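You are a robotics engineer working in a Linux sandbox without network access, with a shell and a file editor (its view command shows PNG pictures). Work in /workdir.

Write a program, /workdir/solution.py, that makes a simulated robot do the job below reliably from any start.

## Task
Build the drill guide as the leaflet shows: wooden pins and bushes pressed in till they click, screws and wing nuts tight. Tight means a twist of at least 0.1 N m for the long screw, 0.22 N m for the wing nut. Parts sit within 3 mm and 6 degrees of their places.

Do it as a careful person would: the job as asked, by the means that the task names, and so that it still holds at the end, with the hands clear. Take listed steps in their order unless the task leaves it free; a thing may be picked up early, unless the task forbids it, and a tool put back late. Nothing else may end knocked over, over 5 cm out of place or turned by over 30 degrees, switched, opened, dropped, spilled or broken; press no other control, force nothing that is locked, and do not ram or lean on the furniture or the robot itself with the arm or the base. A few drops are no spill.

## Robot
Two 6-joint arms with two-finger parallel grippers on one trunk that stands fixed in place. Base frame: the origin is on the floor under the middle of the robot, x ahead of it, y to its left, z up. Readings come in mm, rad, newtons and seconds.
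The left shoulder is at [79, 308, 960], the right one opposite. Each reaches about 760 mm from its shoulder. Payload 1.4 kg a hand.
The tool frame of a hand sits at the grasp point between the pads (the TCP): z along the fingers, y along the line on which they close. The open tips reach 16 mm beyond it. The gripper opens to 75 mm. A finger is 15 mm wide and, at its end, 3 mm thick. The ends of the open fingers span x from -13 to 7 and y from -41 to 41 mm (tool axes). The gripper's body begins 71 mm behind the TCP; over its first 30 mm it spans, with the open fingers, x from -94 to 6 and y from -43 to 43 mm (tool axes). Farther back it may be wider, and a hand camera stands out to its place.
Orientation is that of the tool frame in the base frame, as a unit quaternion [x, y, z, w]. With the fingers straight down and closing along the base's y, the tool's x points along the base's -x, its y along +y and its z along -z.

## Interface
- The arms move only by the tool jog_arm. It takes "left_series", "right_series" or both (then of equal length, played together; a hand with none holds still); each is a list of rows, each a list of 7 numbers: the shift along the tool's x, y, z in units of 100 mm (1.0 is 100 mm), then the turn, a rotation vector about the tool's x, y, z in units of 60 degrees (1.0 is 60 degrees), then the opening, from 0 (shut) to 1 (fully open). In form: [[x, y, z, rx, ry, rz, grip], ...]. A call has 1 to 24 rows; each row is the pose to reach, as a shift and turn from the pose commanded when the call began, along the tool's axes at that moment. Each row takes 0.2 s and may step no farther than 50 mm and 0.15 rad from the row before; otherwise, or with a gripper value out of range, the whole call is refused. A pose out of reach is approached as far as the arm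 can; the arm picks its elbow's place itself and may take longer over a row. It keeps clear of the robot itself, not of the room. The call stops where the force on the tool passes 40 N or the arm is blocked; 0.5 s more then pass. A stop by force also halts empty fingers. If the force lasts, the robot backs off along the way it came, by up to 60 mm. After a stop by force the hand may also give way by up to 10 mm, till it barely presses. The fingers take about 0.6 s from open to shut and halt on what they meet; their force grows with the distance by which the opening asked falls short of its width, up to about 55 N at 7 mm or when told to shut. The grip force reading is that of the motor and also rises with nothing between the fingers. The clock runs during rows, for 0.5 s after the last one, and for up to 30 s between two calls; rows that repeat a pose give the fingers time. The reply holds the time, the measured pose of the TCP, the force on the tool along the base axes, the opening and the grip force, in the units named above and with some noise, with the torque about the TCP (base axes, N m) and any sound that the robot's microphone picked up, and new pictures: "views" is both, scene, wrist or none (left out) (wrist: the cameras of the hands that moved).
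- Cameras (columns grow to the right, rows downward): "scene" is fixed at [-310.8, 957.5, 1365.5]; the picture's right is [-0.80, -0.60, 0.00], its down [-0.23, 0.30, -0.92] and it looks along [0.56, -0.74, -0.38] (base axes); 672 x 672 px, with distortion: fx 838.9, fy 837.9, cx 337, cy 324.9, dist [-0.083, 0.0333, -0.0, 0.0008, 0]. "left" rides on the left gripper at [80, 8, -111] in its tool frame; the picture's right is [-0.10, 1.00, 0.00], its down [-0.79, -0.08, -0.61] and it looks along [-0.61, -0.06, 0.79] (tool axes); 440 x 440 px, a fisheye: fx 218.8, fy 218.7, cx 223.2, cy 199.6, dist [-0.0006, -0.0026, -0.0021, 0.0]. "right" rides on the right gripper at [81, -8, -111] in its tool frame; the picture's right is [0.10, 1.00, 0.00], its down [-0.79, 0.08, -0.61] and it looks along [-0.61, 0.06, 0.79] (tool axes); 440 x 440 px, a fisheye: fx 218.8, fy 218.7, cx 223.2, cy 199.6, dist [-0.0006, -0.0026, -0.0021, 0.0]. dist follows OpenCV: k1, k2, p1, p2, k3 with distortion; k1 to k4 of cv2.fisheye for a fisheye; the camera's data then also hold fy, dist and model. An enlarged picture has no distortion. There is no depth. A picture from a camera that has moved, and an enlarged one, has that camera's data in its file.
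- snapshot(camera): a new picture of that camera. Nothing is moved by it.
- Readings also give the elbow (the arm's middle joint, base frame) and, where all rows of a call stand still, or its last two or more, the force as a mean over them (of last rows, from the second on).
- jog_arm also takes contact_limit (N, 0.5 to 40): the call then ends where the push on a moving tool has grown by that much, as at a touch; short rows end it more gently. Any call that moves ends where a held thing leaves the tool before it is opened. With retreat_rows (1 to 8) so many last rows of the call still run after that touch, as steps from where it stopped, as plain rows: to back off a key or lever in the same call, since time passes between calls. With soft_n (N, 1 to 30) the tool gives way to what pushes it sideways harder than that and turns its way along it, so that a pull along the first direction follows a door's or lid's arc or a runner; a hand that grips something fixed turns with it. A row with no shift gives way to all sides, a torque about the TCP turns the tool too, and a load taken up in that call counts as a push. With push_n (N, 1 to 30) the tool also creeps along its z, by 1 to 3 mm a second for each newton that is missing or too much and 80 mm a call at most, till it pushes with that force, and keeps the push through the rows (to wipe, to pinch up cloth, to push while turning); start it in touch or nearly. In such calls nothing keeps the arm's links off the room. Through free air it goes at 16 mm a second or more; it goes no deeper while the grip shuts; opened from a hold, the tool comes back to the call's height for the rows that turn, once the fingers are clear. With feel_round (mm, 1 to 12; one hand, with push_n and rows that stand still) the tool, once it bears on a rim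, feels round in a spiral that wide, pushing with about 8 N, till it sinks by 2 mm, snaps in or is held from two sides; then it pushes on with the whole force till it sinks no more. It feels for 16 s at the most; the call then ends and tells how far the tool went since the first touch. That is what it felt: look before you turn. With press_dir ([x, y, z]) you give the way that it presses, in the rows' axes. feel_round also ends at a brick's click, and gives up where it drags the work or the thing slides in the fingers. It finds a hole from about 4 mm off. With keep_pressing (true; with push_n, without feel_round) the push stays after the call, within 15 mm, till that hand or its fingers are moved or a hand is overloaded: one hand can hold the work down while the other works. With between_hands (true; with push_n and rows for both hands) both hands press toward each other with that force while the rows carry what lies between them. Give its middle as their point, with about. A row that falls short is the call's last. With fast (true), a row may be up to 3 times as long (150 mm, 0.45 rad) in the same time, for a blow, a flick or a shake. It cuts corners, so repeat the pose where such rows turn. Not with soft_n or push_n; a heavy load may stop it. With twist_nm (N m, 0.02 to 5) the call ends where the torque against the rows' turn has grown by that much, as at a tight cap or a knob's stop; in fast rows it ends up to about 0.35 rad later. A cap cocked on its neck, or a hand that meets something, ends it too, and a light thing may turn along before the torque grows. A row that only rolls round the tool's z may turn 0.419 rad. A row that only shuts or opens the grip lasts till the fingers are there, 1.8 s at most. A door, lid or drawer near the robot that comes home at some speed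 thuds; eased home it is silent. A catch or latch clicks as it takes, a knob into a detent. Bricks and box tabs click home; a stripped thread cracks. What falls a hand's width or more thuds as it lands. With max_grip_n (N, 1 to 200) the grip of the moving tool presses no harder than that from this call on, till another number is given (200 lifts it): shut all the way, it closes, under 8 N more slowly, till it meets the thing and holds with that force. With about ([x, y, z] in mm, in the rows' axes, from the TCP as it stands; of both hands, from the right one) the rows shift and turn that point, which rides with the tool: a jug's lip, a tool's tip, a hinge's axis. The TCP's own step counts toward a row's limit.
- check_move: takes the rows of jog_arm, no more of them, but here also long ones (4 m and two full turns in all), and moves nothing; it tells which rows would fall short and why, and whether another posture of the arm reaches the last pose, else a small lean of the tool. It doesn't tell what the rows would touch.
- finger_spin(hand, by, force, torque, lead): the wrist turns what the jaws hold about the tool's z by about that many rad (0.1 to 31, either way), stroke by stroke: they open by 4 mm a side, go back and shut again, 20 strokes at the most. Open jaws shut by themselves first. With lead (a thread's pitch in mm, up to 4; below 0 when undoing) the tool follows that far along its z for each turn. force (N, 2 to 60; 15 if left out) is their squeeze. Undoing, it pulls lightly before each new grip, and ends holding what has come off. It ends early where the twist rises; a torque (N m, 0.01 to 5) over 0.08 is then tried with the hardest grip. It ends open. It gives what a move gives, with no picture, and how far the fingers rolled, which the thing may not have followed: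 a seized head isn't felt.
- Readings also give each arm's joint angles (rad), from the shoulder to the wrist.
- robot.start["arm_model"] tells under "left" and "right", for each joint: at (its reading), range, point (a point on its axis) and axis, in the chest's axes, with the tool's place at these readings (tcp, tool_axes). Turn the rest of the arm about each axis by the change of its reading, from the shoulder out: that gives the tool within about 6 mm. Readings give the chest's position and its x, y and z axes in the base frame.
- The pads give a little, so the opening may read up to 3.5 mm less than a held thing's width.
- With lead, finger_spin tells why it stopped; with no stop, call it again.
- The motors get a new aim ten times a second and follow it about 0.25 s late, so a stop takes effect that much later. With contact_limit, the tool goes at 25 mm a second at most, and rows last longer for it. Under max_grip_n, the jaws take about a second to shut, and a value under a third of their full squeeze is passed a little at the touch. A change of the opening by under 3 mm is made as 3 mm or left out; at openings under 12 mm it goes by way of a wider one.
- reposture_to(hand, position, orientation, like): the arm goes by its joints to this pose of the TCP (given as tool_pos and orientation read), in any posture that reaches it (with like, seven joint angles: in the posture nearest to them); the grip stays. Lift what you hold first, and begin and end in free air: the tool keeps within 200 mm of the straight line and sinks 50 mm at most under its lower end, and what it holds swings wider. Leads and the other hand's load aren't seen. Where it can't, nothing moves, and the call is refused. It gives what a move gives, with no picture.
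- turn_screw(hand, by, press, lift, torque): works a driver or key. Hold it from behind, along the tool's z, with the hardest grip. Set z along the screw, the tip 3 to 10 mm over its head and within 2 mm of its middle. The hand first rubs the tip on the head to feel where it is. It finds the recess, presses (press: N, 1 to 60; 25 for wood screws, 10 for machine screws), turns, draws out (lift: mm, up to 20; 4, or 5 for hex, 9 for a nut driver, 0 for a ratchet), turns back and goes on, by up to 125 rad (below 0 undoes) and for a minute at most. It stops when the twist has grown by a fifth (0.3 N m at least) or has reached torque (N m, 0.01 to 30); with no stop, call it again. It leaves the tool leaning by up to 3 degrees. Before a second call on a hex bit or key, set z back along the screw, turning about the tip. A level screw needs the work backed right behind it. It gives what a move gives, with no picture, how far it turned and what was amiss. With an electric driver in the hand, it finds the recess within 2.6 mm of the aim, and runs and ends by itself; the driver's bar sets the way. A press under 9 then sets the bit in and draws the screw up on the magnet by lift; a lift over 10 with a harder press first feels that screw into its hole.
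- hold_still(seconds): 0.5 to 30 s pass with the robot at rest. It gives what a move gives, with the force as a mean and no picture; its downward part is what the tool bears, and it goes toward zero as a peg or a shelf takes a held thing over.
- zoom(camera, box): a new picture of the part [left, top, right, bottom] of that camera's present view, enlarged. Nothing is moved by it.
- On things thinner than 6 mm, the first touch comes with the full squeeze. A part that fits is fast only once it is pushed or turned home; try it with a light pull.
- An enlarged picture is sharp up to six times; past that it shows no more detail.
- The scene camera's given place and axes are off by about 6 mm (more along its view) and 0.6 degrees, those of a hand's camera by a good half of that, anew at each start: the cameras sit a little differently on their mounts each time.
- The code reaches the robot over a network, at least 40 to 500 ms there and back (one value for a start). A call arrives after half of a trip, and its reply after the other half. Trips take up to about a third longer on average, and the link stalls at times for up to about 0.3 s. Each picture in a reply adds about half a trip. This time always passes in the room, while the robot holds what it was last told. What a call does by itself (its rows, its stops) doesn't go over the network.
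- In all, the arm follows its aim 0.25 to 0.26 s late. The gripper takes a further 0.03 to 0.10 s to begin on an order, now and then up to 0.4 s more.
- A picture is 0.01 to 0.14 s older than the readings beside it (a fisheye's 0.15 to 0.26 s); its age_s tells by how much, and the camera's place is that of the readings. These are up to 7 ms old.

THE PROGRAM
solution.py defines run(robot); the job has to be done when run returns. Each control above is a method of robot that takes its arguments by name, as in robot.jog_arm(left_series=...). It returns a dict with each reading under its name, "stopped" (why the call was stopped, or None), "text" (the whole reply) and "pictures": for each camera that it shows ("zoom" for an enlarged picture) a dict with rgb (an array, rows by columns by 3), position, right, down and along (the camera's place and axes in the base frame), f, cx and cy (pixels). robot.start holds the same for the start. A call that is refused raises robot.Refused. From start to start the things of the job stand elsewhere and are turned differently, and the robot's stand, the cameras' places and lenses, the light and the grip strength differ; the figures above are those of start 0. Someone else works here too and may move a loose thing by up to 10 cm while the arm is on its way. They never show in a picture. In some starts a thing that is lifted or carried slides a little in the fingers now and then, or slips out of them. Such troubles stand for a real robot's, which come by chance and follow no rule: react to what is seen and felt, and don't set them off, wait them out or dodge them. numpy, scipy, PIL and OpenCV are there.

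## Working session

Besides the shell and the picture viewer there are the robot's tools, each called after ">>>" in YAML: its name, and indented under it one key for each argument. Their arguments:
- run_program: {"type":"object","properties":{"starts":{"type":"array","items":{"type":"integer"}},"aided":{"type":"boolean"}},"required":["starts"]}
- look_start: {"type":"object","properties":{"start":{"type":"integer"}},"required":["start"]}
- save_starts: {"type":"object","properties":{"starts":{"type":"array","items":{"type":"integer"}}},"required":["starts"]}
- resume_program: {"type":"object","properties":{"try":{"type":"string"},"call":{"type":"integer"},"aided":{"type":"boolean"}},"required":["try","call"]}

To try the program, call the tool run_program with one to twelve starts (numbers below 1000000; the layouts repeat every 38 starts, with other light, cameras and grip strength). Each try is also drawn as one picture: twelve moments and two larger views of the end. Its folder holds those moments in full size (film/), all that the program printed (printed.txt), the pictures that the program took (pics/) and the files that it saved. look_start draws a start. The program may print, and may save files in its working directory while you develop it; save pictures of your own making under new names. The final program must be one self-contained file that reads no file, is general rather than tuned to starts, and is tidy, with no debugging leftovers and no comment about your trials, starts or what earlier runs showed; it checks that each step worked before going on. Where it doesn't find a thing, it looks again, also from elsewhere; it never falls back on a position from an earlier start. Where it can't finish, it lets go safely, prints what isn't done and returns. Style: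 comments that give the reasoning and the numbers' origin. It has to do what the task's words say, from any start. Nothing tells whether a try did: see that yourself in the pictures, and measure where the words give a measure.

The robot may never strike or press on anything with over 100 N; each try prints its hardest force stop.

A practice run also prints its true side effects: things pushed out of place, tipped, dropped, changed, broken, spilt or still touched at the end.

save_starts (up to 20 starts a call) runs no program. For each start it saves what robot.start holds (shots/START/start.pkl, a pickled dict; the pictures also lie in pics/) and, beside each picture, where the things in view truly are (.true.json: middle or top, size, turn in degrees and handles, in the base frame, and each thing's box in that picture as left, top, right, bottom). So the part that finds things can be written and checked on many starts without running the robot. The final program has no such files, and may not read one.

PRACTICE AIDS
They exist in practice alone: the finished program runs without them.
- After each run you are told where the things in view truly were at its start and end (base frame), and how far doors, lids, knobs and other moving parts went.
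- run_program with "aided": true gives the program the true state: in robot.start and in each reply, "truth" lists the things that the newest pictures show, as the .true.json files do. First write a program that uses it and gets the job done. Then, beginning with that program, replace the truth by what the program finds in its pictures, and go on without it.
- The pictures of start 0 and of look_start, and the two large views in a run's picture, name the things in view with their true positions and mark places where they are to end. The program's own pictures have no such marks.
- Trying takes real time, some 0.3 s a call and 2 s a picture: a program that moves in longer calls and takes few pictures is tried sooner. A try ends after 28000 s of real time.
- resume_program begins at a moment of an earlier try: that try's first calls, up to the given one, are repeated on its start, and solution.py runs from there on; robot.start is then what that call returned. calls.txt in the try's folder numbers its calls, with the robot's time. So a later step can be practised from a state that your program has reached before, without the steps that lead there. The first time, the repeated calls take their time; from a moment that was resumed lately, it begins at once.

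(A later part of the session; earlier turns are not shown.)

```bash
cd /workdir && cat src/50_cell.py src/55_survey.py
```

```text
# ======================================================================================
# Keeping clear of things
# ======================================================================================

def with_margins(*groups):
    """Rows of (x, y, z, margin, side): side tells which finger a point moves with."""
    return np.vstack([np.c_[points, np.full(len(points), margin), np.full(len(points), side)]
                      for points, margin, side in groups])


# The farther from the fingertips, the less exactly a point's place is known.
SHUT = finger_pieces(0)
HAND_SKIN = with_margins((skin(SHUT[0], 3), 0, -1), (skin(SHUT[3], 3), 0, 1),
                         *[(skin(SHUT[i], 7), margin, side) for i, margin, side in ((1, 1.5, -1), (2, 4, -1), (4, 1.5, 1), (5, 4, 1))],
                         *[(skin(piece, 11), 5, 0) for piece in HAND_PIECES + CAMERA_PIECES])
FINGER_SKIN = HAND_SKIN[HAND_SKIN[:, 4] != 0]
BODY_SKIN = np.vstack([skin(piece, 45) for piece in (HAND_PIECES[0], CAMERA_PIECES[0])])
WRIST_SKIN = with_margins((skin(block((-40, 112), (-38, 38), (-40, 88)), 16), 10, 0))  # on the wrist pitch link


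def finger_points(opening):
    return FINGER_SKIN[:, :3] + np.outer(FINGER_SKIN[:, 4], Y * opening / 2)


class Thing:
    """A loose part: what kind it is, where it lies and, once it is built in, its seat."""

    def __init__(self, kind, T):
        self.kind, self.solid, self.pose, self.seat = kind, SOLIDS[kind], T, None
        self.lost = False  # then the pose is only a guess
        self.clicked = False
        self.failures = 0  # tries that came to nothing since it was last put down elsewhere

    @property
    def middle(self):
        return place(self.pose, self.solid.middle)

    @property
    def pieces(self):
        return [place(self.pose, corners) for corners in self.solid.parts]


class Obstacles:
    """Convex pieces standing on the bench."""

    FIXED = [(faces_of(piece), piece) for piece in SUPPORTS + FURNITURE]

    def __init__(self, things, fixed=True):
        self.pieces = self.FIXED * fixed + [(faces @ inverse(thing.pose), place(thing.pose, corners)) for thing in things
                                            for faces, corners in zip(thing.solid.pieces, thing.solid.parts)]
        self.low, self.high = (np.reshape([bound(corners, 0) for _, corners in self.pieces], (-1, 3)) for bound in (np.min, np.max))

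    def heights(self):
        """A map of the tops, with a cell for 2 mm, that starts at x = 0 and y = -800."""
        heights = np.zeros((500, 800), np.float32)
        for i in np.argsort(self.high[:, 2]):
            cells = np.int32(self.pieces[i][1][:, 1::-1] / 2 + (400, 0))
            cv2.fillConvexPoly(heights, cv2.convexHull(cells), self.high[i, 2])
        return heights

    def under_body(self, tools):
        """A quick test, for a stack of tool poses, that nothing reaches up to the hand's body."""
        x, y, z = np.moveaxis(tools[:, :3, :3] @ BODY_SKIN.T + tools[:, :3, 3:], 1, 0)
        return (z > self.heights[np.clip(x // 2, 0, 499).astype(int), np.clip(y // 2 + 400, 0, 799).astype(int)] + 3).all(1)

    def clearance(self, points, margins=0.0, enough=12.0):
        """The least room that the points have beyond their margins, counted up to `enough`."""
        margins = np.broadcast_to(margins, len(points))
        reach = enough + margins.max()
        across = np.ascontiguousarray(points.T)
        low, high = self.low[:, :, None] - reach, self.high[:, :, None] + reach
        for i in np.nonzero(((low[..., 0] < across.max(1)) & (high[..., 0] > across.min(1))).all(1))[0]:
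            near, faces = ((across > low[i]) & (across < high[i])).all(0), self.pieces[i][0]
            if near.any():
                enough = min(enough, ((faces[:, :3] @ across[:, near] + faces[:, 3:]).max(0) - margins[near]).min())
        return enough

    def around(self, arm, T, opening, load=None):
        """The room round a hand at T, and round the points (tool frame) of what it carries."""
        points = HAND_SKIN[:, :3] + np.outer(HAND_SKIN[:, 4], Y * opening / 2)
        wrist = shifted(chain(joints_for(shifted(T, -arm.base())))[3], arm.base())
        room = min(self.clearance(place(T, points), HAND_SKIN[:, 3]),
                   self.clearance(place(wrist, WRIST_SKIN[:, :3]), WRIST_SKIN[:, 3]))
        if T[0, 3] - arm.base()[0] < 290:
            room = min(room, arm.off_body(T) - 3)
        return room if load is None else min(room, self.clearance(place(T, load)))


class Cell:
    """The two arms and all that is known of the bench."""

    def __init__(self, robot):
        latest = dict(robot.start)
        self.left, self.right = self.arms = [Arm(robot, name, latest) for name in ("left", "right")]
        self.things = []
        self.lane = []  # convex pieces: the board's way, which is to be kept free

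    def all(self, kind):
        return [thing for thing in self.things if thing.kind == kind]

    @property
    def board(self):
        return self.all("board")[0]

    def loose(self):
        """The small parts that are not built in."""
        return [thing for thing in self.things if not thing.seat and thing.kind not in SLABS]

    def on_board(self):
        """The board, what is built onto it and what lies on it."""
        def rides(thing):
            local = place(inverse(self.board.pose), thing.middle)
            return thing.seat or (abs(local[:2]) < self.board.solid.high[:2]).all() and local[2] > 21

        return [thing for thing in self.things if thing is self.board or rides(thing)]

    def move(self, thing, T):
        """Takes up a new pose of a thing. If it is part of the work, all of the work goes with it."""
        change = T @ inverse(thing.pose)
        for other in self.on_board() if thing is self.board or thing.seat else [thing]:
            other.pose = change @ other.pose

    def obstacles(self, *without):
        held = [arm.held for arm in self.arms]
        return Obstacles([thing for thing in self.things if thing not in held + list(without)])

    def other(self, arm):
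        return self.right if arm is self.left else self.left

    def home(self, arm):
        """Up and to its own side, where the arm is out of the other one's way."""
        return pose(arm.base() + (215, 40 * arm.side + 35, 20), hand_axes(0, 0))

    def park(self, arm):
        if gap(arm.pose(), self.home(arm))[0] > 25:
            self.travel(arm, self.home(arm), alone=False)

    def route(self, arm, start, goal):
        """Poses from start to goal: up, across by the joints, and down; as low as is free.

        Returns the roomiest way that was tried, and by how much (mm) its room falls short.
        """
        obstacles = self.obstacles()
        load = arm.held and place(arm.hold, arm.held.solid.skin)

        def room(T):
            return obstacles.around(arm, T, arm.opening, load) if arm.slack(T) > 0 else -50

        def raised(T, height, pull):
            """Far out it has to be drawn in to get up, and close to the robot pushed out."""
            inward = unit((arm.base() - T[:3, 3]) * (1, 1, 0))
            return shifted(T, Z * max(height - T[2, 3], 0) + inward * pull * (1 if T[0, 3] > arm.errors[0] + 380 else -0.6))

        def straight(A, B):
            count = int(np.ceil(gap(A, B)[0] / 15))
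            return [blend(A, B, (i + 1) / count) for i in range(count)]

        least = [min(6, room(T) - 0.5) for T in (start, goal)]
        lowest, best = min(start[2, 3], goal[2, 3]), (None, np.inf)
        for rise, pull in sorted(itertools.product((0, 25, 50, 80, 120, 170, 230), (0, 25, 60, 120)), key=sum):
            up, down = (raised(T, lowest + rise, pull) for T in (start, goal))
            a, b = arm.joints(up), arm.joints(down)
            count = int(np.ceil(max(abs(b - a) @ (500, 500, 400, 220, 170, 45) / 45, abs(b - a).sum() / 0.17, 1)))
            across = [arm.true_pose(chain(a + (b - a) * (i + 1) / count)[-1]) for i in range(count)]
            legs = straight(start, up), across, straight(down, goal)
            needs, lack = (least[0], 6 if count > 2 else min(least), least[1]), 0.0
            for T, need in ((T, need) for leg, need in zip(legs, needs) for T in leg):
                lack = max(lack, need - room(T))
                if lack >= best[1]:
                    break
            else:
                best = [T for leg in legs for T in leg], lack
            if best[1] == 0:
                break
        return best

    def spread(self, arm, opening):
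        """Sets the opening for the next move, once the fingers are clear of what lies between and beside them."""
        obstacles = self.obstacles()
        swept = np.vstack([finger_points(width) for width in np.linspace(arm.opening, opening, 5)])
        for _ in range(3):
            if abs(opening - arm.opening) < 3 or obstacles.clearance(place(arm.pose(), swept)) > 5:
                break
            arm.rise(8)
        arm.opening = opening

    def travel(self, arm, goal, opening=None, alone=True):
        if alone:
            self.park(self.other(arm))
        if opening is not None:
            self.spread(arm, opening)
        for _ in range(3):
            poses, lack = self.route(arm, arm.pose(), goal)
            if lack > 0:
                there, back = self.route(arm, arm.pose(), self.home(arm)), self.route(arm, self.home(arm), goal)
                if max(there[1], back[1]) < lack:
                    poses, lack = there[0] + back[0], max(there[1], back[1])
            if lack > 4:
                raise NoWay(f"no free way for the {arm.name} hand")
            stopped = arm.follow(poses)
            if not stopped:
                return
        raise Trouble(f"the {arm.name} arm was stopped on its way: {stopped}")

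    def viewpoint(self, arm, x, y, z, yaw, lean):
        """The asked pose, or one drawn back and leant forward till it is free and in reach.

        All of the hand stays 20 mm over the studs, the tallest of the things that may not be known yet.
        """
        obstacles = self.obstacles()
        for back in range(0, 200, 15):
            inward = unit((arm.base() - (x, y, z)) * (1, 1, 0))
            T = pose((x, y, z + back / 4) + back * inward, hand_axes(yaw, lean + back / 8))
            T = shifted(T, Z * max(MAT + 70 - lowest_of_hand(T[None], 75)[0], 0))
            if arm.slack(T) > 0.08 and obstacles.around(arm, T, 75) >= 12:
                return T
        return None


# ======================================================================================
# The survey: where the arms stand, and how their readings are off
# ======================================================================================

# Hand poses (x, y, z, yaw, lean) that between them see all the mat from some 200 mm, and
# that spread each joint over the angles at which it will work.
VIEWPOINTS = {
    "left": [(410, 330, 850, 15, 0), (500, 340, 850, -10, 22), (440, 228, 830, 90, -28), (440, 190, 870, 75, 25),
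             (505, 200, 845, 0, 18), (400, 228, 825, 0, 48), (400, 170, 850, -10, -5), (470, 200, 825, -60, 45),
             (440, 200, 880, -95, -25), (510, 70, 850, -20, 20), (400, 20, 850, -25, 5), (430, -30, 825, -110, -25),
             (450, 40, 870, -80, 30), (470, -20, 870, -35, 22), (560, -40, 825, -40, 35)],
    "right": [(400, -470, 850, -15, 0), (520, -460, 850, 0, 20), (480, -420, 825, -10, 45), (515, -340, 850, 10, 15),
              (400, -330, 850, 15, 0), (400, -250, 825, 0, 48), (440, -170, 880, -70, 30), (440, -150, 830, -90, -28),
              (400, -200, 880, 80, -15), (560, -200, 825, 20, 35), (530, -160, 870, 5, 30), (410, -90, 860, 30, 5),
              (450, -20, 870, 25, 20), (400, 60, 870, 55, 10), (440, 200, 830, 70, 35)],
}


def adjust(arms, sightings, poses):
    """Fits the arms' errors, and the flat poses of the loose things, to all sightings at once.

    A sighting is (view, name, points, pixels, normals, weights): points of the thing `name`
    (one in `poses`, the "bench" or the "hand") were seen at these pixels, measured along the
    normals. The spread of the errors is the prior. Returns the median miss in pixels.
    """
    size = len(ERROR_SPREAD)
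    first = {key: i * size for i, key in enumerate(arms)}
    first.update({name: len(arms) * size + 3 * i for i, name in enumerate(poses)})
    prior = np.diag(np.r_[np.ones(len(arms) * size), np.full(3 * len(poses), 1e-6)])
    for i in range(2 * len(arms) - 2):  # both arms stand on one trunk: their feet shift alike, within 8 mm
        prior[np.ix_([i, size + i], [i, size + i])] += (ERROR_SPREAD[i] / 8) ** 2 * np.array([[1, -1], [-1, 1]])
    nudges = [flat_pose(*step[:2], 0, step[2] / 100) for step in 0.001 * np.eye(3)]
    for _ in range(8):
        errors = np.concatenate([arm.errors / ERROR_SPREAD for arm in arms] + [np.zeros(3 * len(poses))])
        normal_matrix, gradient, misses, cameras = prior.copy(), prior @ errors, [], {}
        for view, name, points, pixels, normals, weights in sightings:
            if view not in cameras:
                varied = view.arm.errors + 0.001 * np.eye(size + 1, size, -1) * ERROR_SPREAD
                cameras[view] = [inverse((np.eye(4) if name == "hand" else view.arm.flange(view.q, view.torques, e))
                                         @ view.arm.mount @ view.arm.seat(e)) for e in varied]
            T = poses.get(name, np.eye(4))
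            variants = [back @ T for back in cameras[view]] + [cameras[view][0] @ T @ nudge for nudge in nudges]
            miss, *others = (((project(view.lens, place(V, points)) - pixels) * normals).sum(1) for V in variants)
            slope = np.zeros((len(miss), len(prior)))
            slope[:, first[view.arm]:first[view.arm] + size] = (others[:size] - miss).T / 0.001
            if name in poses:
                slope[:, first[name]:first[name] + 3] = (others[size:] - miss).T / 0.001
            trust = weights / np.sqrt(1 + (miss / 0.5) ** 2)  # a far miss is likely a mismatch
            normal_matrix += slope.T * trust @ slope
            gradient += slope.T * trust @ miss
            misses.append(miss)
        change = -np.linalg.solve(normal_matrix, gradient)
        for arm in arms:
            arm.errors = arm.errors + change[first[arm]:first[arm] + size] * ERROR_SPREAD
        for name in poses:
            x, y, yaw = change[first[name]:first[name] + 3]
            poses[name] = poses[name] @ flat_pose(x, y, 0, yaw / 100)
    return np.median(abs(np.concatenate(misses)))


def hole_sighting(view, name, holes, pixels):
    """Hole centres as a sighting: each is measured across and down the picture."""
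    return (view, name, np.repeat(holes, 2, 0), np.repeat(pixels, 2, 0),
            np.tile(np.eye(2), (len(holes), 1)), np.full(2 * len(holes), 4.0))


def find_bench(cell):
    """Looks for the racks from above all tall things; that tells roughly where the arms stand."""
    arm = cell.left
    for x, y in ((400, 230), (440, 300), (350, 130), (440, 130), (350, 350)):
        arm.follow(arm.line(pose((x, y, 965), hand_axes(0, 3)), 40), wait=3)
        view = arm.snapshot()
        found = find_pattern(view, dark_spots(view), RACK_HOLES, RACK_HOLES[0, 2], 7, yaw_limit=0.5)
        if found:
            adjust([arm], [hole_sighting(view, "bench", *found[1:])], {})
            cell.right.errors[:2] = arm.errors[:2]
            return
    raise Trouble("the racks are nowhere to be seen")


def commonest(poses):
    """The pose that most of the others agree with."""
    return max(poses, key=lambda A: sum(gap(A, B)[0] < 25 and gap(A, B)[1] < 0.2 for B in poses))


def find_slab(views, kind):
    """The rough pose of the board (pale wood) or the fence (dark wood), from a plan of its colour."""
    solid = SOLIDS[kind]
    red, green, blue = cv2.GaussianBlur(mosaic(views, MAT + 20)[0], (0, 0), 1.5).transpose(2, 0, 1)
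    if kind == "board":
        likely = (red - blue > 0.12) & (red - green < 0.3) & (green > 0.1)
    else:
        likely = (red - green > 0.12) & (red - green < 0.65) & (green < 0.05)
    likely = cv2.resize((likely & (PLAN_Y < 330)).astype(np.float32), None, fx=0.5, fy=0.5, interpolation=cv2.INTER_AREA)
    x, y = np.mgrid[-200:201:2, -200:201:2]
    best = []
    for yaw in np.radians(np.arange(-45, 45, 1.5)):
        beyond = np.maximum(abs(x * np.cos(yaw) + y * np.sin(yaw)) - solid.high[0],
                            abs(y * np.cos(yaw) - x * np.sin(yaw)) - solid.high[1])
        template = np.where(beyond < 0, 1, np.where(beyond < 14, -0.8, 0)).astype(np.float32)
        score = cv2.filter2D(likely, -1, template, borderType=cv2.BORDER_CONSTANT) / (beyond < 0).sum()
        i, j = np.unravel_index(score.argmax(), score.shape)
        best.append((score[i, j], PLAN_X[2 * i], PLAN_Y[2 * j], MAT, yaw))
    return flat_pose(*max(best)[1:]) if max(best)[0] > 0.3 else None


def settle_slab(solid, T, views):
    """A slab's pose from a rough one, and how well the pictures bear it out."""
    guesses = [T @ flat_pose(0, 0, 0, yaw) for yaw in np.radians(np.arange(-5, 5.1, 1))]
    T = search(solid, guesses, views, grid(16, 2), most=200)[0]
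    return fit(solid, T, views, freedom((5 * X, 5 * Y), (0.03 * Z,)), 3)


def edge_sightings(view, poses, rough):
    """Matches the edges of all big things. rough: first shift the whole scene onto the picture."""
    solids = {"bench": (BENCH, np.eye(4)), **{name: (SOLIDS[name], T) for name, T in poses.items()}}
    offset = np.eye(4)
    if rough:
        scene = Solid.joined(solids.values())
        scene.middle = view.eye + 180 * view.pose[:3, 2]
        offset = search(scene, [offset], [view], grid(24, 2, *view.pose[:3, :2].T), most=400)[0]
        offset = fit(scene, offset, [view], freedom(4 * np.eye(3), 0.02 * np.eye(3)), 4)[0]
    sightings = []
    for name, (solid, T) in solids.items():
        cover = [(other, offset @ there) for other, there in solids.values() if other is not solid]
        points, normals = visible_edges(solid, offset @ T, view, cover, 400)
        near = view.scale(place(T, points)) > 0.6
        points, normals = points[near], normals[near]
        if len(points) >= 8:
            pixels = view.pixels(place(offset @ T, points))
            way, worth = nearest_edges(view, pixels, normals, 1.5)
            sightings.append((view, name, points, pixels + way[:, None] * normals, normals, 0.7 * worth ** 2))
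    return sightings


def finger_sightings(arm):
    """The fingertips at two openings: the known way between them tells how far off they are."""
    sightings, offset = [], np.eye(4)
    for opening in (14, 45, 75):
        # Their rounded corners make the tips look shorter than they are.
        tips = Solid([piece - (0.7, 0, 2.5) for piece in finger_pieces(arm.grip(opening))[::3]], spacing=0.6)
        tips.samples = tips.samples[tips.samples[:, 2] > -6]
        view = arm.close_up(place(arm.pose(), tips.samples[:, :3]), 8)
        T = search(tips, [view.tool @ offset], [view], grid(2 if sightings else 10, 0.7, *view.pose[:3, :2].T), None)[0]
        T, support = fit(tips, T, [view], freedom(4 * np.eye(3)), 2, None)
        if support < 0.4:
            raise Trouble(f"the {arm.name} camera does not show its fingertips")
        offset = inverse(view.tool) @ T
        points, normals = visible_edges(tips, T, view, None)
        pixels = view.pixels(place(T, points))
        way, worth = nearest_edges(view, pixels, normals, 1.5)
        sightings.append((view, "hand", points, pixels + way[:, None] * normals, normals, worth ** 2))
    return sightings


def tour(cell, arms=None):
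    """Pictures from all over the mat."""
    views = []
    for arm in arms or cell.arms:
        for viewpoint in VIEWPOINTS[arm.name]:
            T = cell.viewpoint(arm, *viewpoint)
            if T is not None:
                cell.travel(arm, T, 75)
                views.append(arm.snapshot())
    return views


def survey(cell):
    """Takes pictures all over the mat, and of the fingertips against the pale board."""
    find_bench(cell)
    views, fingers = [], []
    for arm in cell.arms:
        views += tour(cell, [arm])
        cell.travel(arm, cell.viewpoint(arm, 500, 60 * arm.side - 112, 850, -25 * arm.side, 15))
        fingers += finger_sightings(arm)
    return views, fingers


def calibrate(cell, views, fingers):
    """Calibrates both arms: first on the patterns of holes, then on all edges of the big things.

    Returns the poses of board, fence and plate.
    """
    sightings, plates = [], []
    for view in views:
        spots = dark_spots(view)
        racks = find_pattern(view, spots, RACK_HOLES, RACK_HOLES[0, 2], 7, yaw_limit=0.3)
        plate = find_pattern(view, spots, PLATE_HOLES, MAT + 12, 9)
        if racks and np.linalg.norm(place(racks[0], RACK_HOLES[5, :3]) - RACK_HOLES[5, :3]) < 60:
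            sightings.append(hole_sighting(view, "bench", *racks[1:]))
        if plate:
            sightings.append(hole_sighting(view, "plate", *plate[1:]))
            plates.append(plate[0])
    poses = {"plate": commonest(plates)} if plates else {}
    adjust(cell.arms, sightings + fingers, poses)
    for view in views:
        view.update()
    for kind in ("board", "fence"):
        T = find_slab(views, kind)
        if T is not None:
            poses[kind] = settle_slab(SOLIDS[kind], T, views)[0]
    for rough in (True, True, False, False):
        sightings = [sighting for view in views for sighting in edge_sightings(view, poses, rough)]
        miss = adjust(cell.arms, sightings + fingers, poses)
        for view in views:
            view.update()
    note("calibrated", miss, cell.left.errors[:3], cell.right.errors[:3])
    return poses
```

```bash
cd /workdir && cat src/60_parts.py src/65_grasps.py
```

```text
# ======================================================================================
# Finding the loose parts
# ======================================================================================

# The tilts (degrees from upright) at which each kind can rest: on an end, on its side,
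# on head and tip, or leaning on something.
TILTS = {
    "blue bush": (0, 25, 48, 72, 90, 180), "red bush": (0, 25, 48, 72, 90, 180),
    "index pin": (0, 30, 55, 75, 90, 180), "screw": (86, 70, 100), "pin": (90, 0),
    "wing nut": (90, 0, 60, 115), "stop block": (0,), "washer": (0, 30, 55, 75), "fence": (0,), "plate": (0,),
}
PAINTED = {"blue bush", "red bush", "index pin", "stop block"}
ROUND = {"blue bush", "red bush", "index pin", "screw", "pin", "washer"}


def floor_at(cell, points, *without):
    """The height of what lies under each point: table, mat, or a slab lying on the mat."""
    on_mat = (points[:, 0] > MAT_X[0]) & (points[:, 1] > MAT_Y[0]) & (points[:, 1] < MAT_Y[1])
    height = np.where(on_mat, MAT, TABLE)
    for thing in cell.things:
        if thing.kind in ("board", "fence", "plate") and thing not in without:
            corners = thing.solid.parts[0]
            local = place(inverse(thing.pose), points)
            top = thing.pose[2, 3] + corners[:, 2].max()
            above = (abs(local[:, :2]) < corners[:, :2].max(0)).all(1) & (points[:, 2] > top - 6)
            height = np.where(above, np.maximum(height, top), height)
    return height


def let_down(cell, kind, T, *without):
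    """A part's pose moved straight up or down till it touches what it lies on."""
    for x, y, z in WASHER_PLACES:
        if kind == "washer" and np.hypot(T[0, 3] - x, T[1, 3] - y) < 14 and abs(T[2, 2]) > 0.95:
            return shifted(T, Z * (z - T[2, 3]))
    floor = floor_at(cell, place(T, SOLIDS[kind].middle[None]), *without)[0]
    return shifted(T, Z * (floor - place(T, SOLIDS[kind].corners)[:, 2].min()))


def resting(cell, kind, middle, tilt, yaw, *without, roll=0):
    """A part rolled about its z axis, tilted about its y axis, turned (degrees), and let down at a place."""
    axes = Rotation.from_euler("ZYZ", (yaw, tilt, roll), degrees=True).as_matrix()
    return let_down(cell, kind, pose(middle, axes) @ pose(-SOLIDS[kind].middle), *without)


def rest_poses(cell, kind, middle, *without):
    """All the ways in which a part may rest about a place."""
    step = {"screw": 5, "stop block": 6}.get(kind, 15)
    poses = []
    for tilt in TILTS[kind]:
        level = tilt % 180 == 0
        yaws = [0] if level and kind in ROUND else range(0, 180 if level else 360, step)
        rolls = (0, -18, 18) if (kind, tilt) == ("wing nut", 90) else (0,)  # it rolls till a wing touches
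        poses += [resting(cell, kind, middle, tilt, yaw, *without, roll=roll) for yaw in yaws for roll in rolls]
    return poses


def tilt_of(T):
    return np.degrees(np.arccos(np.clip(T[2, 2], -1, 1)))


def resting_freedom(kind, T, rays):
    """How a resting part's pose is uncertain. Along the rays it may move to make up for its size."""
    turns = [] if kind in ROUND else [0.15 * Z]
    if 10 < tilt_of(T) < 170:
        tipping = unit(np.cross(Z, T[:3, 2]))
        turns = [0.15 * Z, 0.1 * tipping] if kind in ROUND else [0.15 * Z, 0.01 * tipping, 0.03 * T[:3, 2]]
    return freedom((4 * X, 4 * Y, *rays), turns)


def neighbours(cell, thing, middle, reach=70):
    """What may hide a part at this place, for `cover`."""
    near = [other for other in cell.things if other is not thing
            and np.linalg.norm(other.middle - middle) < other.solid.radius + reach]
    return [(other.solid, other.pose) for other in near] + [(RACK_SHAPES, np.eye(4))]


def painted(kind, logs, glare=0.0):
    """Where colours (logarithms of red, green and blue) are those of a kind's paint or wood."""
    red, green, blue = np.moveaxis(logs, -1, 0)
    return {"blue bush": np.minimum(blue - red - 0.45, blue - green - 0.15),
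            "index pin": np.minimum(green - blue - 0.65, 0.4 - red + green),
            "pin": np.minimum(red - blue - 0.25, green)}.get(kind, red - green - 0.55) > -glare


def sureness(kind, T, support, views, cover):
    """0 to 1: the support of a pose, less where little of the part shows or its colour is missing."""
    solid, shares, colours = SOLIDS[kind], [], []
    for view in views:
        edges = solid.edges(place(inverse(T), view.eye))[0]
        shares.append(len(visible_edges(solid, T, view, cover, len(edges) + 1)[0]) / len(edges))
        if kind in PAINTED:
            head = solid.parts[-1]
            points = place(T, np.vstack([head.mean(0) + (head - head.mean(0)) * (s, s, 0.9) for s in (0.55, 0.85)]))
            seen = view.shows(points) & ~screened(place(inverse(T), points), place(inverse(T), view.eye), solid.pieces[:-1])
            for other, there in cover:
                seen &= ~screened(place(inverse(there), points), place(inverse(there), view.eye), other.pieces)
            columns, rows = np.rint(view.pixels(points[seen])).astype(int).T
            colours += list(painted(kind, np.log(view.rgb[rows, columns] + 8.0), glare=0.25))
    colour = np.sum(colours) / (len(colours) + 1) if kind in PAINTED else 1
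    return support * np.sqrt(min(np.mean(shares) / 0.8, 1)) * min(0.15 + colour, 1)


def recognise(cell, kind, middle, views, shifts, thing=None):
    """The rest pose near a place that the pictures bear out best, and how sure that is."""
    solid, cover = SOLIDS[kind], neighbours(cell, thing, middle)
    others = cell.obstacles(thing)

    def refined(T):
        # A part's size in a picture is a poor guide to its range (3 % are 4 mm): what it rests on tells that.
        ray = unit(sum(unit(middle - view.eye) for view in views))
        T, support = fit(solid, T, views, resting_freedom(kind, T, [ray]), 2, cover)
        if 0.5 < tilt_of(T) < 12:  # nothing rests at so slight a tilt
            return refined(let_down(cell, kind, swung(T, place(T, solid.middle), np.cross(T[:3, 2], Z)), thing))
        farther = (let_down(cell, kind, T, thing) - T)[2, 3] / ray[2]
        rests = shifted(T, ray * farther)
        # The camera's place is good to some 3 mm, so the part may seem that far inside something.
        inside = max(-others.clearance(place(rests, solid.skin)) - 3, 0)
        balanced = kind == "wing nut" and abs(T[2, 1]) < 0.15 and tilt_of(T) > 75  # level wings are rare
        return rests, sureness(kind, T, support, views, cover) - 0.08 * inside - 0.03 * max(abs(farther) - 6, 0) - 0.04 * balanced

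    guesses = search(solid, rest_poses(cell, kind, middle, thing), views, shifts, cover, keep=12)
    if thing:
        guesses += search(solid, [let_down(cell, kind, thing.pose, thing)], views, shifts, cover)
    return max(map(refined, guesses), key=lambda result: result[1])


def peaks(values, spacing, least, most):
    """The highest values of a plan, a spacing apart, with their places."""
    values, found = values.copy(), []
    while len(found) < most and values.max() > least:
        i, j = np.unravel_index(values.argmax(), values.shape)
        found.append((values[i, j], np.array([PLAN_X[i], PLAN_Y[j], 0])))
        cv2.circle(values, (int(j), int(i)), spacing, 0, -1)
    return found


def disc(size):
    return cv2.getStructuringElement(cv2.MORPH_ELLIPSE, (size, size))


def gleams(plan, seen):
    """0 to 1 for bare metal: it is bluer than the mat, and has narrow highlights, as no shadow has."""
    # What runs on for 70 mm along x or y is the mat's edge or grain, so it is taken away.
    odd = [plan - median_filter(plan[::2, ::2], size).repeat(2, 0).repeat(2, 1)[:, :len(PLAN_Y)]
           for size in ((35, 1, 1), (1, 35, 1))]
    hue = np.min([cv2.GaussianBlur(d @ (-0.4, -0.6, 1), (0, 0), 0.8) for d in odd], 0)
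    narrow = cv2.morphologyEx(np.float32(np.where(seen, plan[..., 1], 3)), cv2.MORPH_TOPHAT, disc(9))
    highlight = np.min([narrow] + [abs(d[..., 1]) for d in odd], 0)
    seen = seen & (PLAN_X[:, None] > MAT_X[0] + 1) & (PLAN_Y > MAT_Y[0] + 3) & (plan @ (-1, 0, 1) < 0.5)
    return np.float32(np.clip(np.maximum(hue, 0) / 0.07 + highlight / 0.3 - 0.2, 0, 1) * seen)


def likely_places(cell, kind, views, most, slab=None):
    """Where a plan of the mat, or of a slab's top, shows a kind's colour or, for bare metal, a gleam of its shape."""
    level = slab.pieces[0][:, 2].max() if slab else MAT
    known = [piece for thing in cell.things for piece in thing.pieces if piece[:, 2].max() > level + 1]
    plan, seen = mosaic(views, level + (4 if kind == "screw" else 10), known + FURNITURE)
    if slab:
        seen &= distance_plan(slab.pieces[:1]) < 1
    return [(likeness, point + Z * (level + 10)) for likeness, point in likely_cells(kind, plan * seen[..., None] if slab else plan, seen, most)]


def likely_cells(kind, plan, seen, most):
    if kind in ("wing nut", "washer"):
        return peaks(cv2.GaussianBlur(gleams(plan, seen), (0, 0), 7), 28, 0.15, most)
    if kind == "screw":
        values, streaks = gleams(plan, seen), []
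        x, y = np.mgrid[-20:21, -20:21]
        for yaw in np.radians(np.arange(0, 180, 12)):
            along, across = abs(x * np.cos(yaw) + y * np.sin(yaw)), abs(y * np.cos(yaw) - x * np.sin(yaw))
            bar, flanks = (along < 17) & (across < 2.6), (along < 14) & (across > 6) & (across < 12)
            streaks.append(cv2.filter2D(values, -1, np.float32(bar / bar.sum() - 1.5 * flanks / flanks.sum())))
        return peaks(np.max(streaks, 0), 22, 0.12, most)
    colour = painted(kind, plan)
    # Stop blocks and red bushes differ in size: only a block, its hole filled, holds a 31 mm disc.
    wide = cv2.morphologyEx(np.uint8(binary_fill_holes(colour)), cv2.MORPH_OPEN, disc(31))
    colour = wide if kind == "stop block" else colour & (cv2.dilate(wide, disc(25)) == 0)
    size = 12 if kind == "stop block" else 5
    return peaks(cv2.GaussianBlur(np.float32(colour), (0, 0), size), 3 * size, 0.2, most)


def best_views(views, point, count=3):
    around = point + circle(12, 0, count=6)
    merit = [view.shows(around).mean() ** 2 * view.scale(point) * unit(view.eye - point)[2] for view in views]
    return [views[i] for i in np.argsort(merit)[::-1][:count] if merit[i] > 0.6 * max(merit) > 0]


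def find_parts(cell, kind, count, views, on_slabs=False):
    """Up to `count` parts of a kind that the cell does not know of yet, the clearest first."""
    found, places = [], likely_places(cell, kind, views, count + 3)
    for slab in (thing for thing in cell.things if on_slabs and thing.kind in SLABS):
        places += likely_places(cell, kind, views, 2, slab)
    for likeness, middle in places:
        chosen = best_views(views, middle)
        if chosen:
            T, support = recognise(cell, kind, middle, chosen, grid(10, 1.5))
            found.append((likeness * support, T))
    things = []
    for _, T in sorted(found, key=lambda result: -result[0]):
        thing = Thing(kind, T)
        if all(np.linalg.norm(thing.middle - other.middle) > 14 for other in things + cell.things):
            things.append(thing)
    return things[:count]


# ======================================================================================
# Choosing grasps
# ======================================================================================

# Where the pads take a part: the height on its axis, the axis along which they close, the
# width there, and how much worse that is than the first choice. A grip from end to end
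# cannot set a part upright; it serves to fetch one that lies awkwardly. A washer that lies
# flat on the mat gets only the very ends of the pads.
BUSH_GRIPS = [(19, Y, 18, 0), (16, Y, 18, 0.2), (4.5, Y, 12, 1), (10.5, Z, 21, 3)]
GRIPS = {
    "pin": [(36, Y, 10, 0), (22, Y, 10, 1), (22, Z, 44, 3)],
    "blue bush": BUSH_GRIPS, "red bush": BUSH_GRIPS,
    "index pin": [(31, Y, 20, 0), (16, Y, 12, 2), (20.5, Z, 41, 4)],
    "screw": [(26, Y, 6, 0), (20, Y, 6, 0.4), (39.5, Y, 11, 3), (21, Z, 42, 4)],
    "wing nut": [(16.5, Y, 38.4, 0), (5.75, Z, 11.5, 0)],
    "washer": [(1, Y, 24, 0), (2.8, Y, 24, 3)],
    "stop block": [(13, Y, 36, 0), (13, X, 49, 0.3)],
    "fence": [(12, X, 30, 0)], "plate": [(7.5, X, 50, 0)],
}
# Where on the pads (x and z of the tool), and how much worse: low parts get only a corner.
PADS = [(0, 10, 0), (0, 12.5, 0.3), (3, 13.5, 0.6), (-2.5, 13.5, 0.6), (4.3, 15, 1.2), (-3.5, 15, 1.2)]
LEANS = np.r_[-39:-27:3, -27:42:6, 42:57:3, 57, 63]
SKEWS = (-35, -18, 18, 35)  # degrees, for a part that no hand gets at squarely
SPINS = np.array([flat_pose(0, 0, 0, angle) for angle in np.radians(np.arange(0, 360, 15))])


def lean_of(T):
    return np.degrees(np.arctan2(-T[..., 2, 0], -T[..., 2, 2]))


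def strain(arm, T):
    """How awkward tool poses (a stack) are; infinite where they are out of reach.

    At a lean of 15 degrees the fingertips are straight under the wrist, which suits pushing
    and turning. Near a joint's limit or a straight elbow the arm settles less exactly.
    """
    slack = arm.slack(T)
    cost = ((lean_of(T) - 15) / 30) ** 2 + np.minimum((T[..., 2, 1] / 0.3) ** 2, 3) + 3 * np.maximum(1 - slack / 0.45, 0) ** 2
    return np.where(np.minimum(slack, arm.slack(pose(25 * Z) @ T)) > 0.04, cost, np.inf)


def fine_strain(arm, T):
    """As strain, for finding a hole: past 28 degrees of lean the camera sees its rim nearly edge on."""
    return 1.5 * strain(arm, T) + np.maximum(lean_of(T) - 28, 0) ** 2 / 40


def turning_strain(arm, T):
    """As fine_strain, for a hand that goes on to turn what it holds clockwise, by half a turn if it can."""
    later = [T.copy() for _ in range(4)]
    for i, turned in enumerate(later):
        turned[..., :3, :3] = turn(-Z * (i + 1) * np.pi / 4) @ T[..., :3, :3]
    return fine_strain(arm, T) + 2.5 * np.logical_or.accumulate([arm.slack(turned) < 0.08 for turned in later]).sum(0)


def ease(arm, points, measure=strain):
    """The least strain with which an arm gets its fingertips to each point."""
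    tools = np.array([pose(axes=hand_axes(yaw, lean)) for yaw in range(-90, 91, 30) for lean in range(5, 56, 10)])
    tools = np.tile(tools, (len(points), 1, 1, 1))
    tools[..., :3, 3] = points[:, None] + 25 * Z
    return np.minimum(measure(arm, tools).min(1), 50)


def cramp(obstacles, arm, T, opening):
    """How tight it is round a hand that comes down to T. Its tips may get close to what is below."""
    if obstacles.around(arm, T, opening) < 0.2:
        return np.inf
    room = min(obstacles.around(arm, shifted(T, height * Z), opening) for height in (3, 20))
    return 3 * max(1 - room / 3, 0) ** 2 if room > 0.2 else np.inf


def flips(kind, T):
    """The poses in which a part looks the same as at T, spins of round parts aside."""
    axes = {"stop block": (X, Y, Z), "fence": (Z,), "wing nut": (Z,), "pin": (Y,), "washer": (Y,)}.get(kind, ())
    return [T] + [T @ swung(np.eye(4), SOLIDS[kind].middle, np.pi * axis) for axis in axes]


def nearest_alike(kind, T, other):
    """Of the poses in which a part looks as at T, the one that is turned least from another."""
    if kind not in ROUND:
        return min(flips(kind, T), key=lambda A: gap(A, other)[1])
    T = max(flips(kind, T), key=lambda A: A[:3, 2] @ other[:3, 2])
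    mix = T[:3, :2].T @ other[:3, :2]
    return T @ flat_pose(0, 0, 0, np.arctan2(mix[1, 0] - mix[0, 1], mix[0, 0] + mix[1, 1]))


class Places:
    """The poses in which a part may be put down, each with how much worse it is than the best."""

    def __init__(self, cell, thing, poses, costs=0.0, early=0.0, measure=strain, later=lambda i: 0.0):
        """early: the hand may let go that much (mm) before the part is down.

        later: a further cost of the i-th pose that is too slow to be worked out for all of them.
        """
        self.poses, self.costs, self.later = np.array(poses), np.broadcast_to(costs, len(poses)), functools.cache(later)
        self.obstacles, self.early, self.strain = cell.obstacles(thing), early, measure
        self.beside = Obstacles([other for other in cell.things if other is not thing and other.kind not in SLABS], False)

    def bounds(self, arm, hold):
        """What each costs with this hold at the least, before the room round the hand is looked at."""
        return self.strain(arm, self.tools(hold)) + self.costs

    def tools(self, hold):
        return pose(Z * self.early) @ self.poses @ inverse(hold)

    def best(self, arm, hold, opening):
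        """The cost and the pose of the best one for this hold, or infinity and None."""
        tools, best = self.tools(hold), (np.inf, None)
        order = np.nonzero(lowest_of_hand(tools, 0) > MAT - 2)[0]
        costs = np.full(len(tools), np.inf)
        costs[order] = self.strain(arm, tools[order]) + self.costs[order]
        order = np.argsort(costs)[:min(np.isfinite(costs).sum(), 300)]
        order = (i for i in order[self.obstacles.under_body(tools[order])] if np.isfinite(self.later(i)))
        for i in itertools.islice(order, 20):
            if costs[i] >= best[0]:
                break
            T = tools[i]
            # The fingers may take a part up to 6 mm deeper than planned; their heels then come down on its neighbours.
            snug = self.beside.clearance(place(shifted(T, -6 * Z), finger_points(opening)), enough=2)
            cost = costs[i] + self.later(i) + cramp(self.obstacles, arm, T, opening) + min(2 - snug, 6)
            best = (cost, self.poses[i]) if cost < best[0] else best
        return best


class Grasp:
    """An arm, the pose of its tool and its opening, and the part's pose in the shut fingers."""

    def __init__(self, arm, T, opening, width, hold, cost):
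        self.arm, self.pose, self.opening, self.width, self.hold, self.cost = arm, T, opening, width, hold, cost


def closing_frames(kind, T, axis):
    """The part's like poses whose closing axis is near enough to level, each with that axis."""
    frames = flips(kind, T)
    if kind in ROUND and 15 < tilt_of(T) < 165:  # it is the same at any roll
        frames = [A @ flat_pose(0, 0, 0, np.arctan(A[2, 1] / (A[2, 0] + 1e-9))) for A in frames]
    if kind in ROUND and axis is Y:
        pairs = [(A @ spin, 1) for A in frames for spin in SPINS]
    else:
        pairs = itertools.product(frames, (1, -1))
    return [(A, sign * A[:3, :3] @ axis) for A, sign in pairs if abs(A[2, :3] @ axis) < 0.55]


def candidates(thing, skews):
    """All grasps of a part: tool poses, the part's poses once gripped, widths and costs.

    A skew is an angle by which the closing fingers turn the part on the mat.
    """
    rows = []
    leant = [(pose(axes=turn(-Y * np.radians(lean))) @ pose((-x, 0, -z)), cost) for lean in LEANS for x, z, cost in PADS]
    for (height, axis, width, cost), skew in itertools.product(GRIPS[thing.kind], skews):
        aligned = swung(thing.pose, place(thing.pose, Z * height), Z * np.radians(skew))
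        for A, closing in closing_frames(thing.kind, aligned, axis):
            risk, above = abs(skew) / 8, np.eye(4)
            if thing.kind == "wing nut" and axis is Z:
                above = pose(-5 * Z)  # between the wings there is no room for a finger
            elif thing.kind == "wing nut" and tilt_of(A) > 45:
                # One wing lies on the floor. At half the nut's roll a finger gets there, but it may well roll on.
                closing, risk = unit(closing * (1, 1, 0.5)), risk + 10
            across = unit(np.cross(closing, -Z))
            upright = pose(place(A, Z * height), np.c_[across, closing, np.cross(across, closing)]) @ above
            rows += [(upright @ offset, A, width, cost + worse + risk) for offset, worse in leant]
    return map(np.array, zip(*rows))


def lowest_of_hand(tools, widths, drop=0.0):
    """The height of the hand's lowest point for each tool pose. Its body may hang `drop` over an edge."""
    fingers = (tools[:, 2, :3] @ np.vstack(SHUT).T).min(1) - abs(tools[:, 2, 1]) * widths / 2
    body = (tools[:, 2, :3] @ np.vstack(HAND_PIECES + CAMERA_PIECES).T).min(1) - 5
    return tools[:, 2, 3] + np.minimum(fingers, body + drop)


def choose_grasp(cell, thing, places, skews=(0,)):
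    """The best grasp with which a part can be both taken and put in one of the places, or None."""
    obstacles, itself = cell.obstacles(thing), Obstacles([thing], fixed=False)
    alone = Obstacles([Thing(thing.kind, np.eye(4))], fixed=False)
    tools, parts, widths, costs = candidates(thing, skews)
    floor = floor_at(cell, thing.middle[None], thing)[0]
    costs = np.where((lowest_of_hand(tools, widths, floor - TABLE) > floor) & obstacles.under_body(tools), costs, np.inf)
    # After failures, a changing preference for some heading keeps the same grasp from being tried for ever.
    costs = costs + min(thing.failures, 2) * (1 + tools[:, :2, :2].sum(2) @ circle(0.7, 0, count=5)[2 * thing.failures % 5, :2])
    priors = np.array([costs + strain(arm, tools) for arm in cell.arms])
    best, least, placing = None, np.inf, {}
    for side, i in zip(*np.unravel_index(np.argsort(priors, None), priors.shape)):
        if priors[side, i] >= least:
            break
        arm, T, width, hold = cell.arms[side], tools[i], widths[i], inverse(tools[i]) @ parts[i]
        key = (side, *np.rint(hold[:3] * (20, 20, 20, 1)).flat)
        if key not in placing and alone.clearance(place(inverse(hold), finger_points(width + 1.5))) < 0.3:
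            placing[key] = np.inf
        for extra, worse in ((10, 0), (6, 0.5), (22, 0.5), (34, 1)):
            cost, opening = priors[side, i] + worse, min(width + extra, 75)
            if cost + placing.get(key, 0) < least and itself.clearance(place(T, finger_points(opening))) > 2.4:
                cost += cramp(obstacles, arm, T, opening)
                if cost < least and key not in placing:
                    placing[key] = places.best(arm, hold, width + 6)[0]
                if cost + placing.get(key, 0) < least:
                    least = cost + placing[key]
                    best = Grasp(arm, T, opening, width, hold, least)
    return best
```

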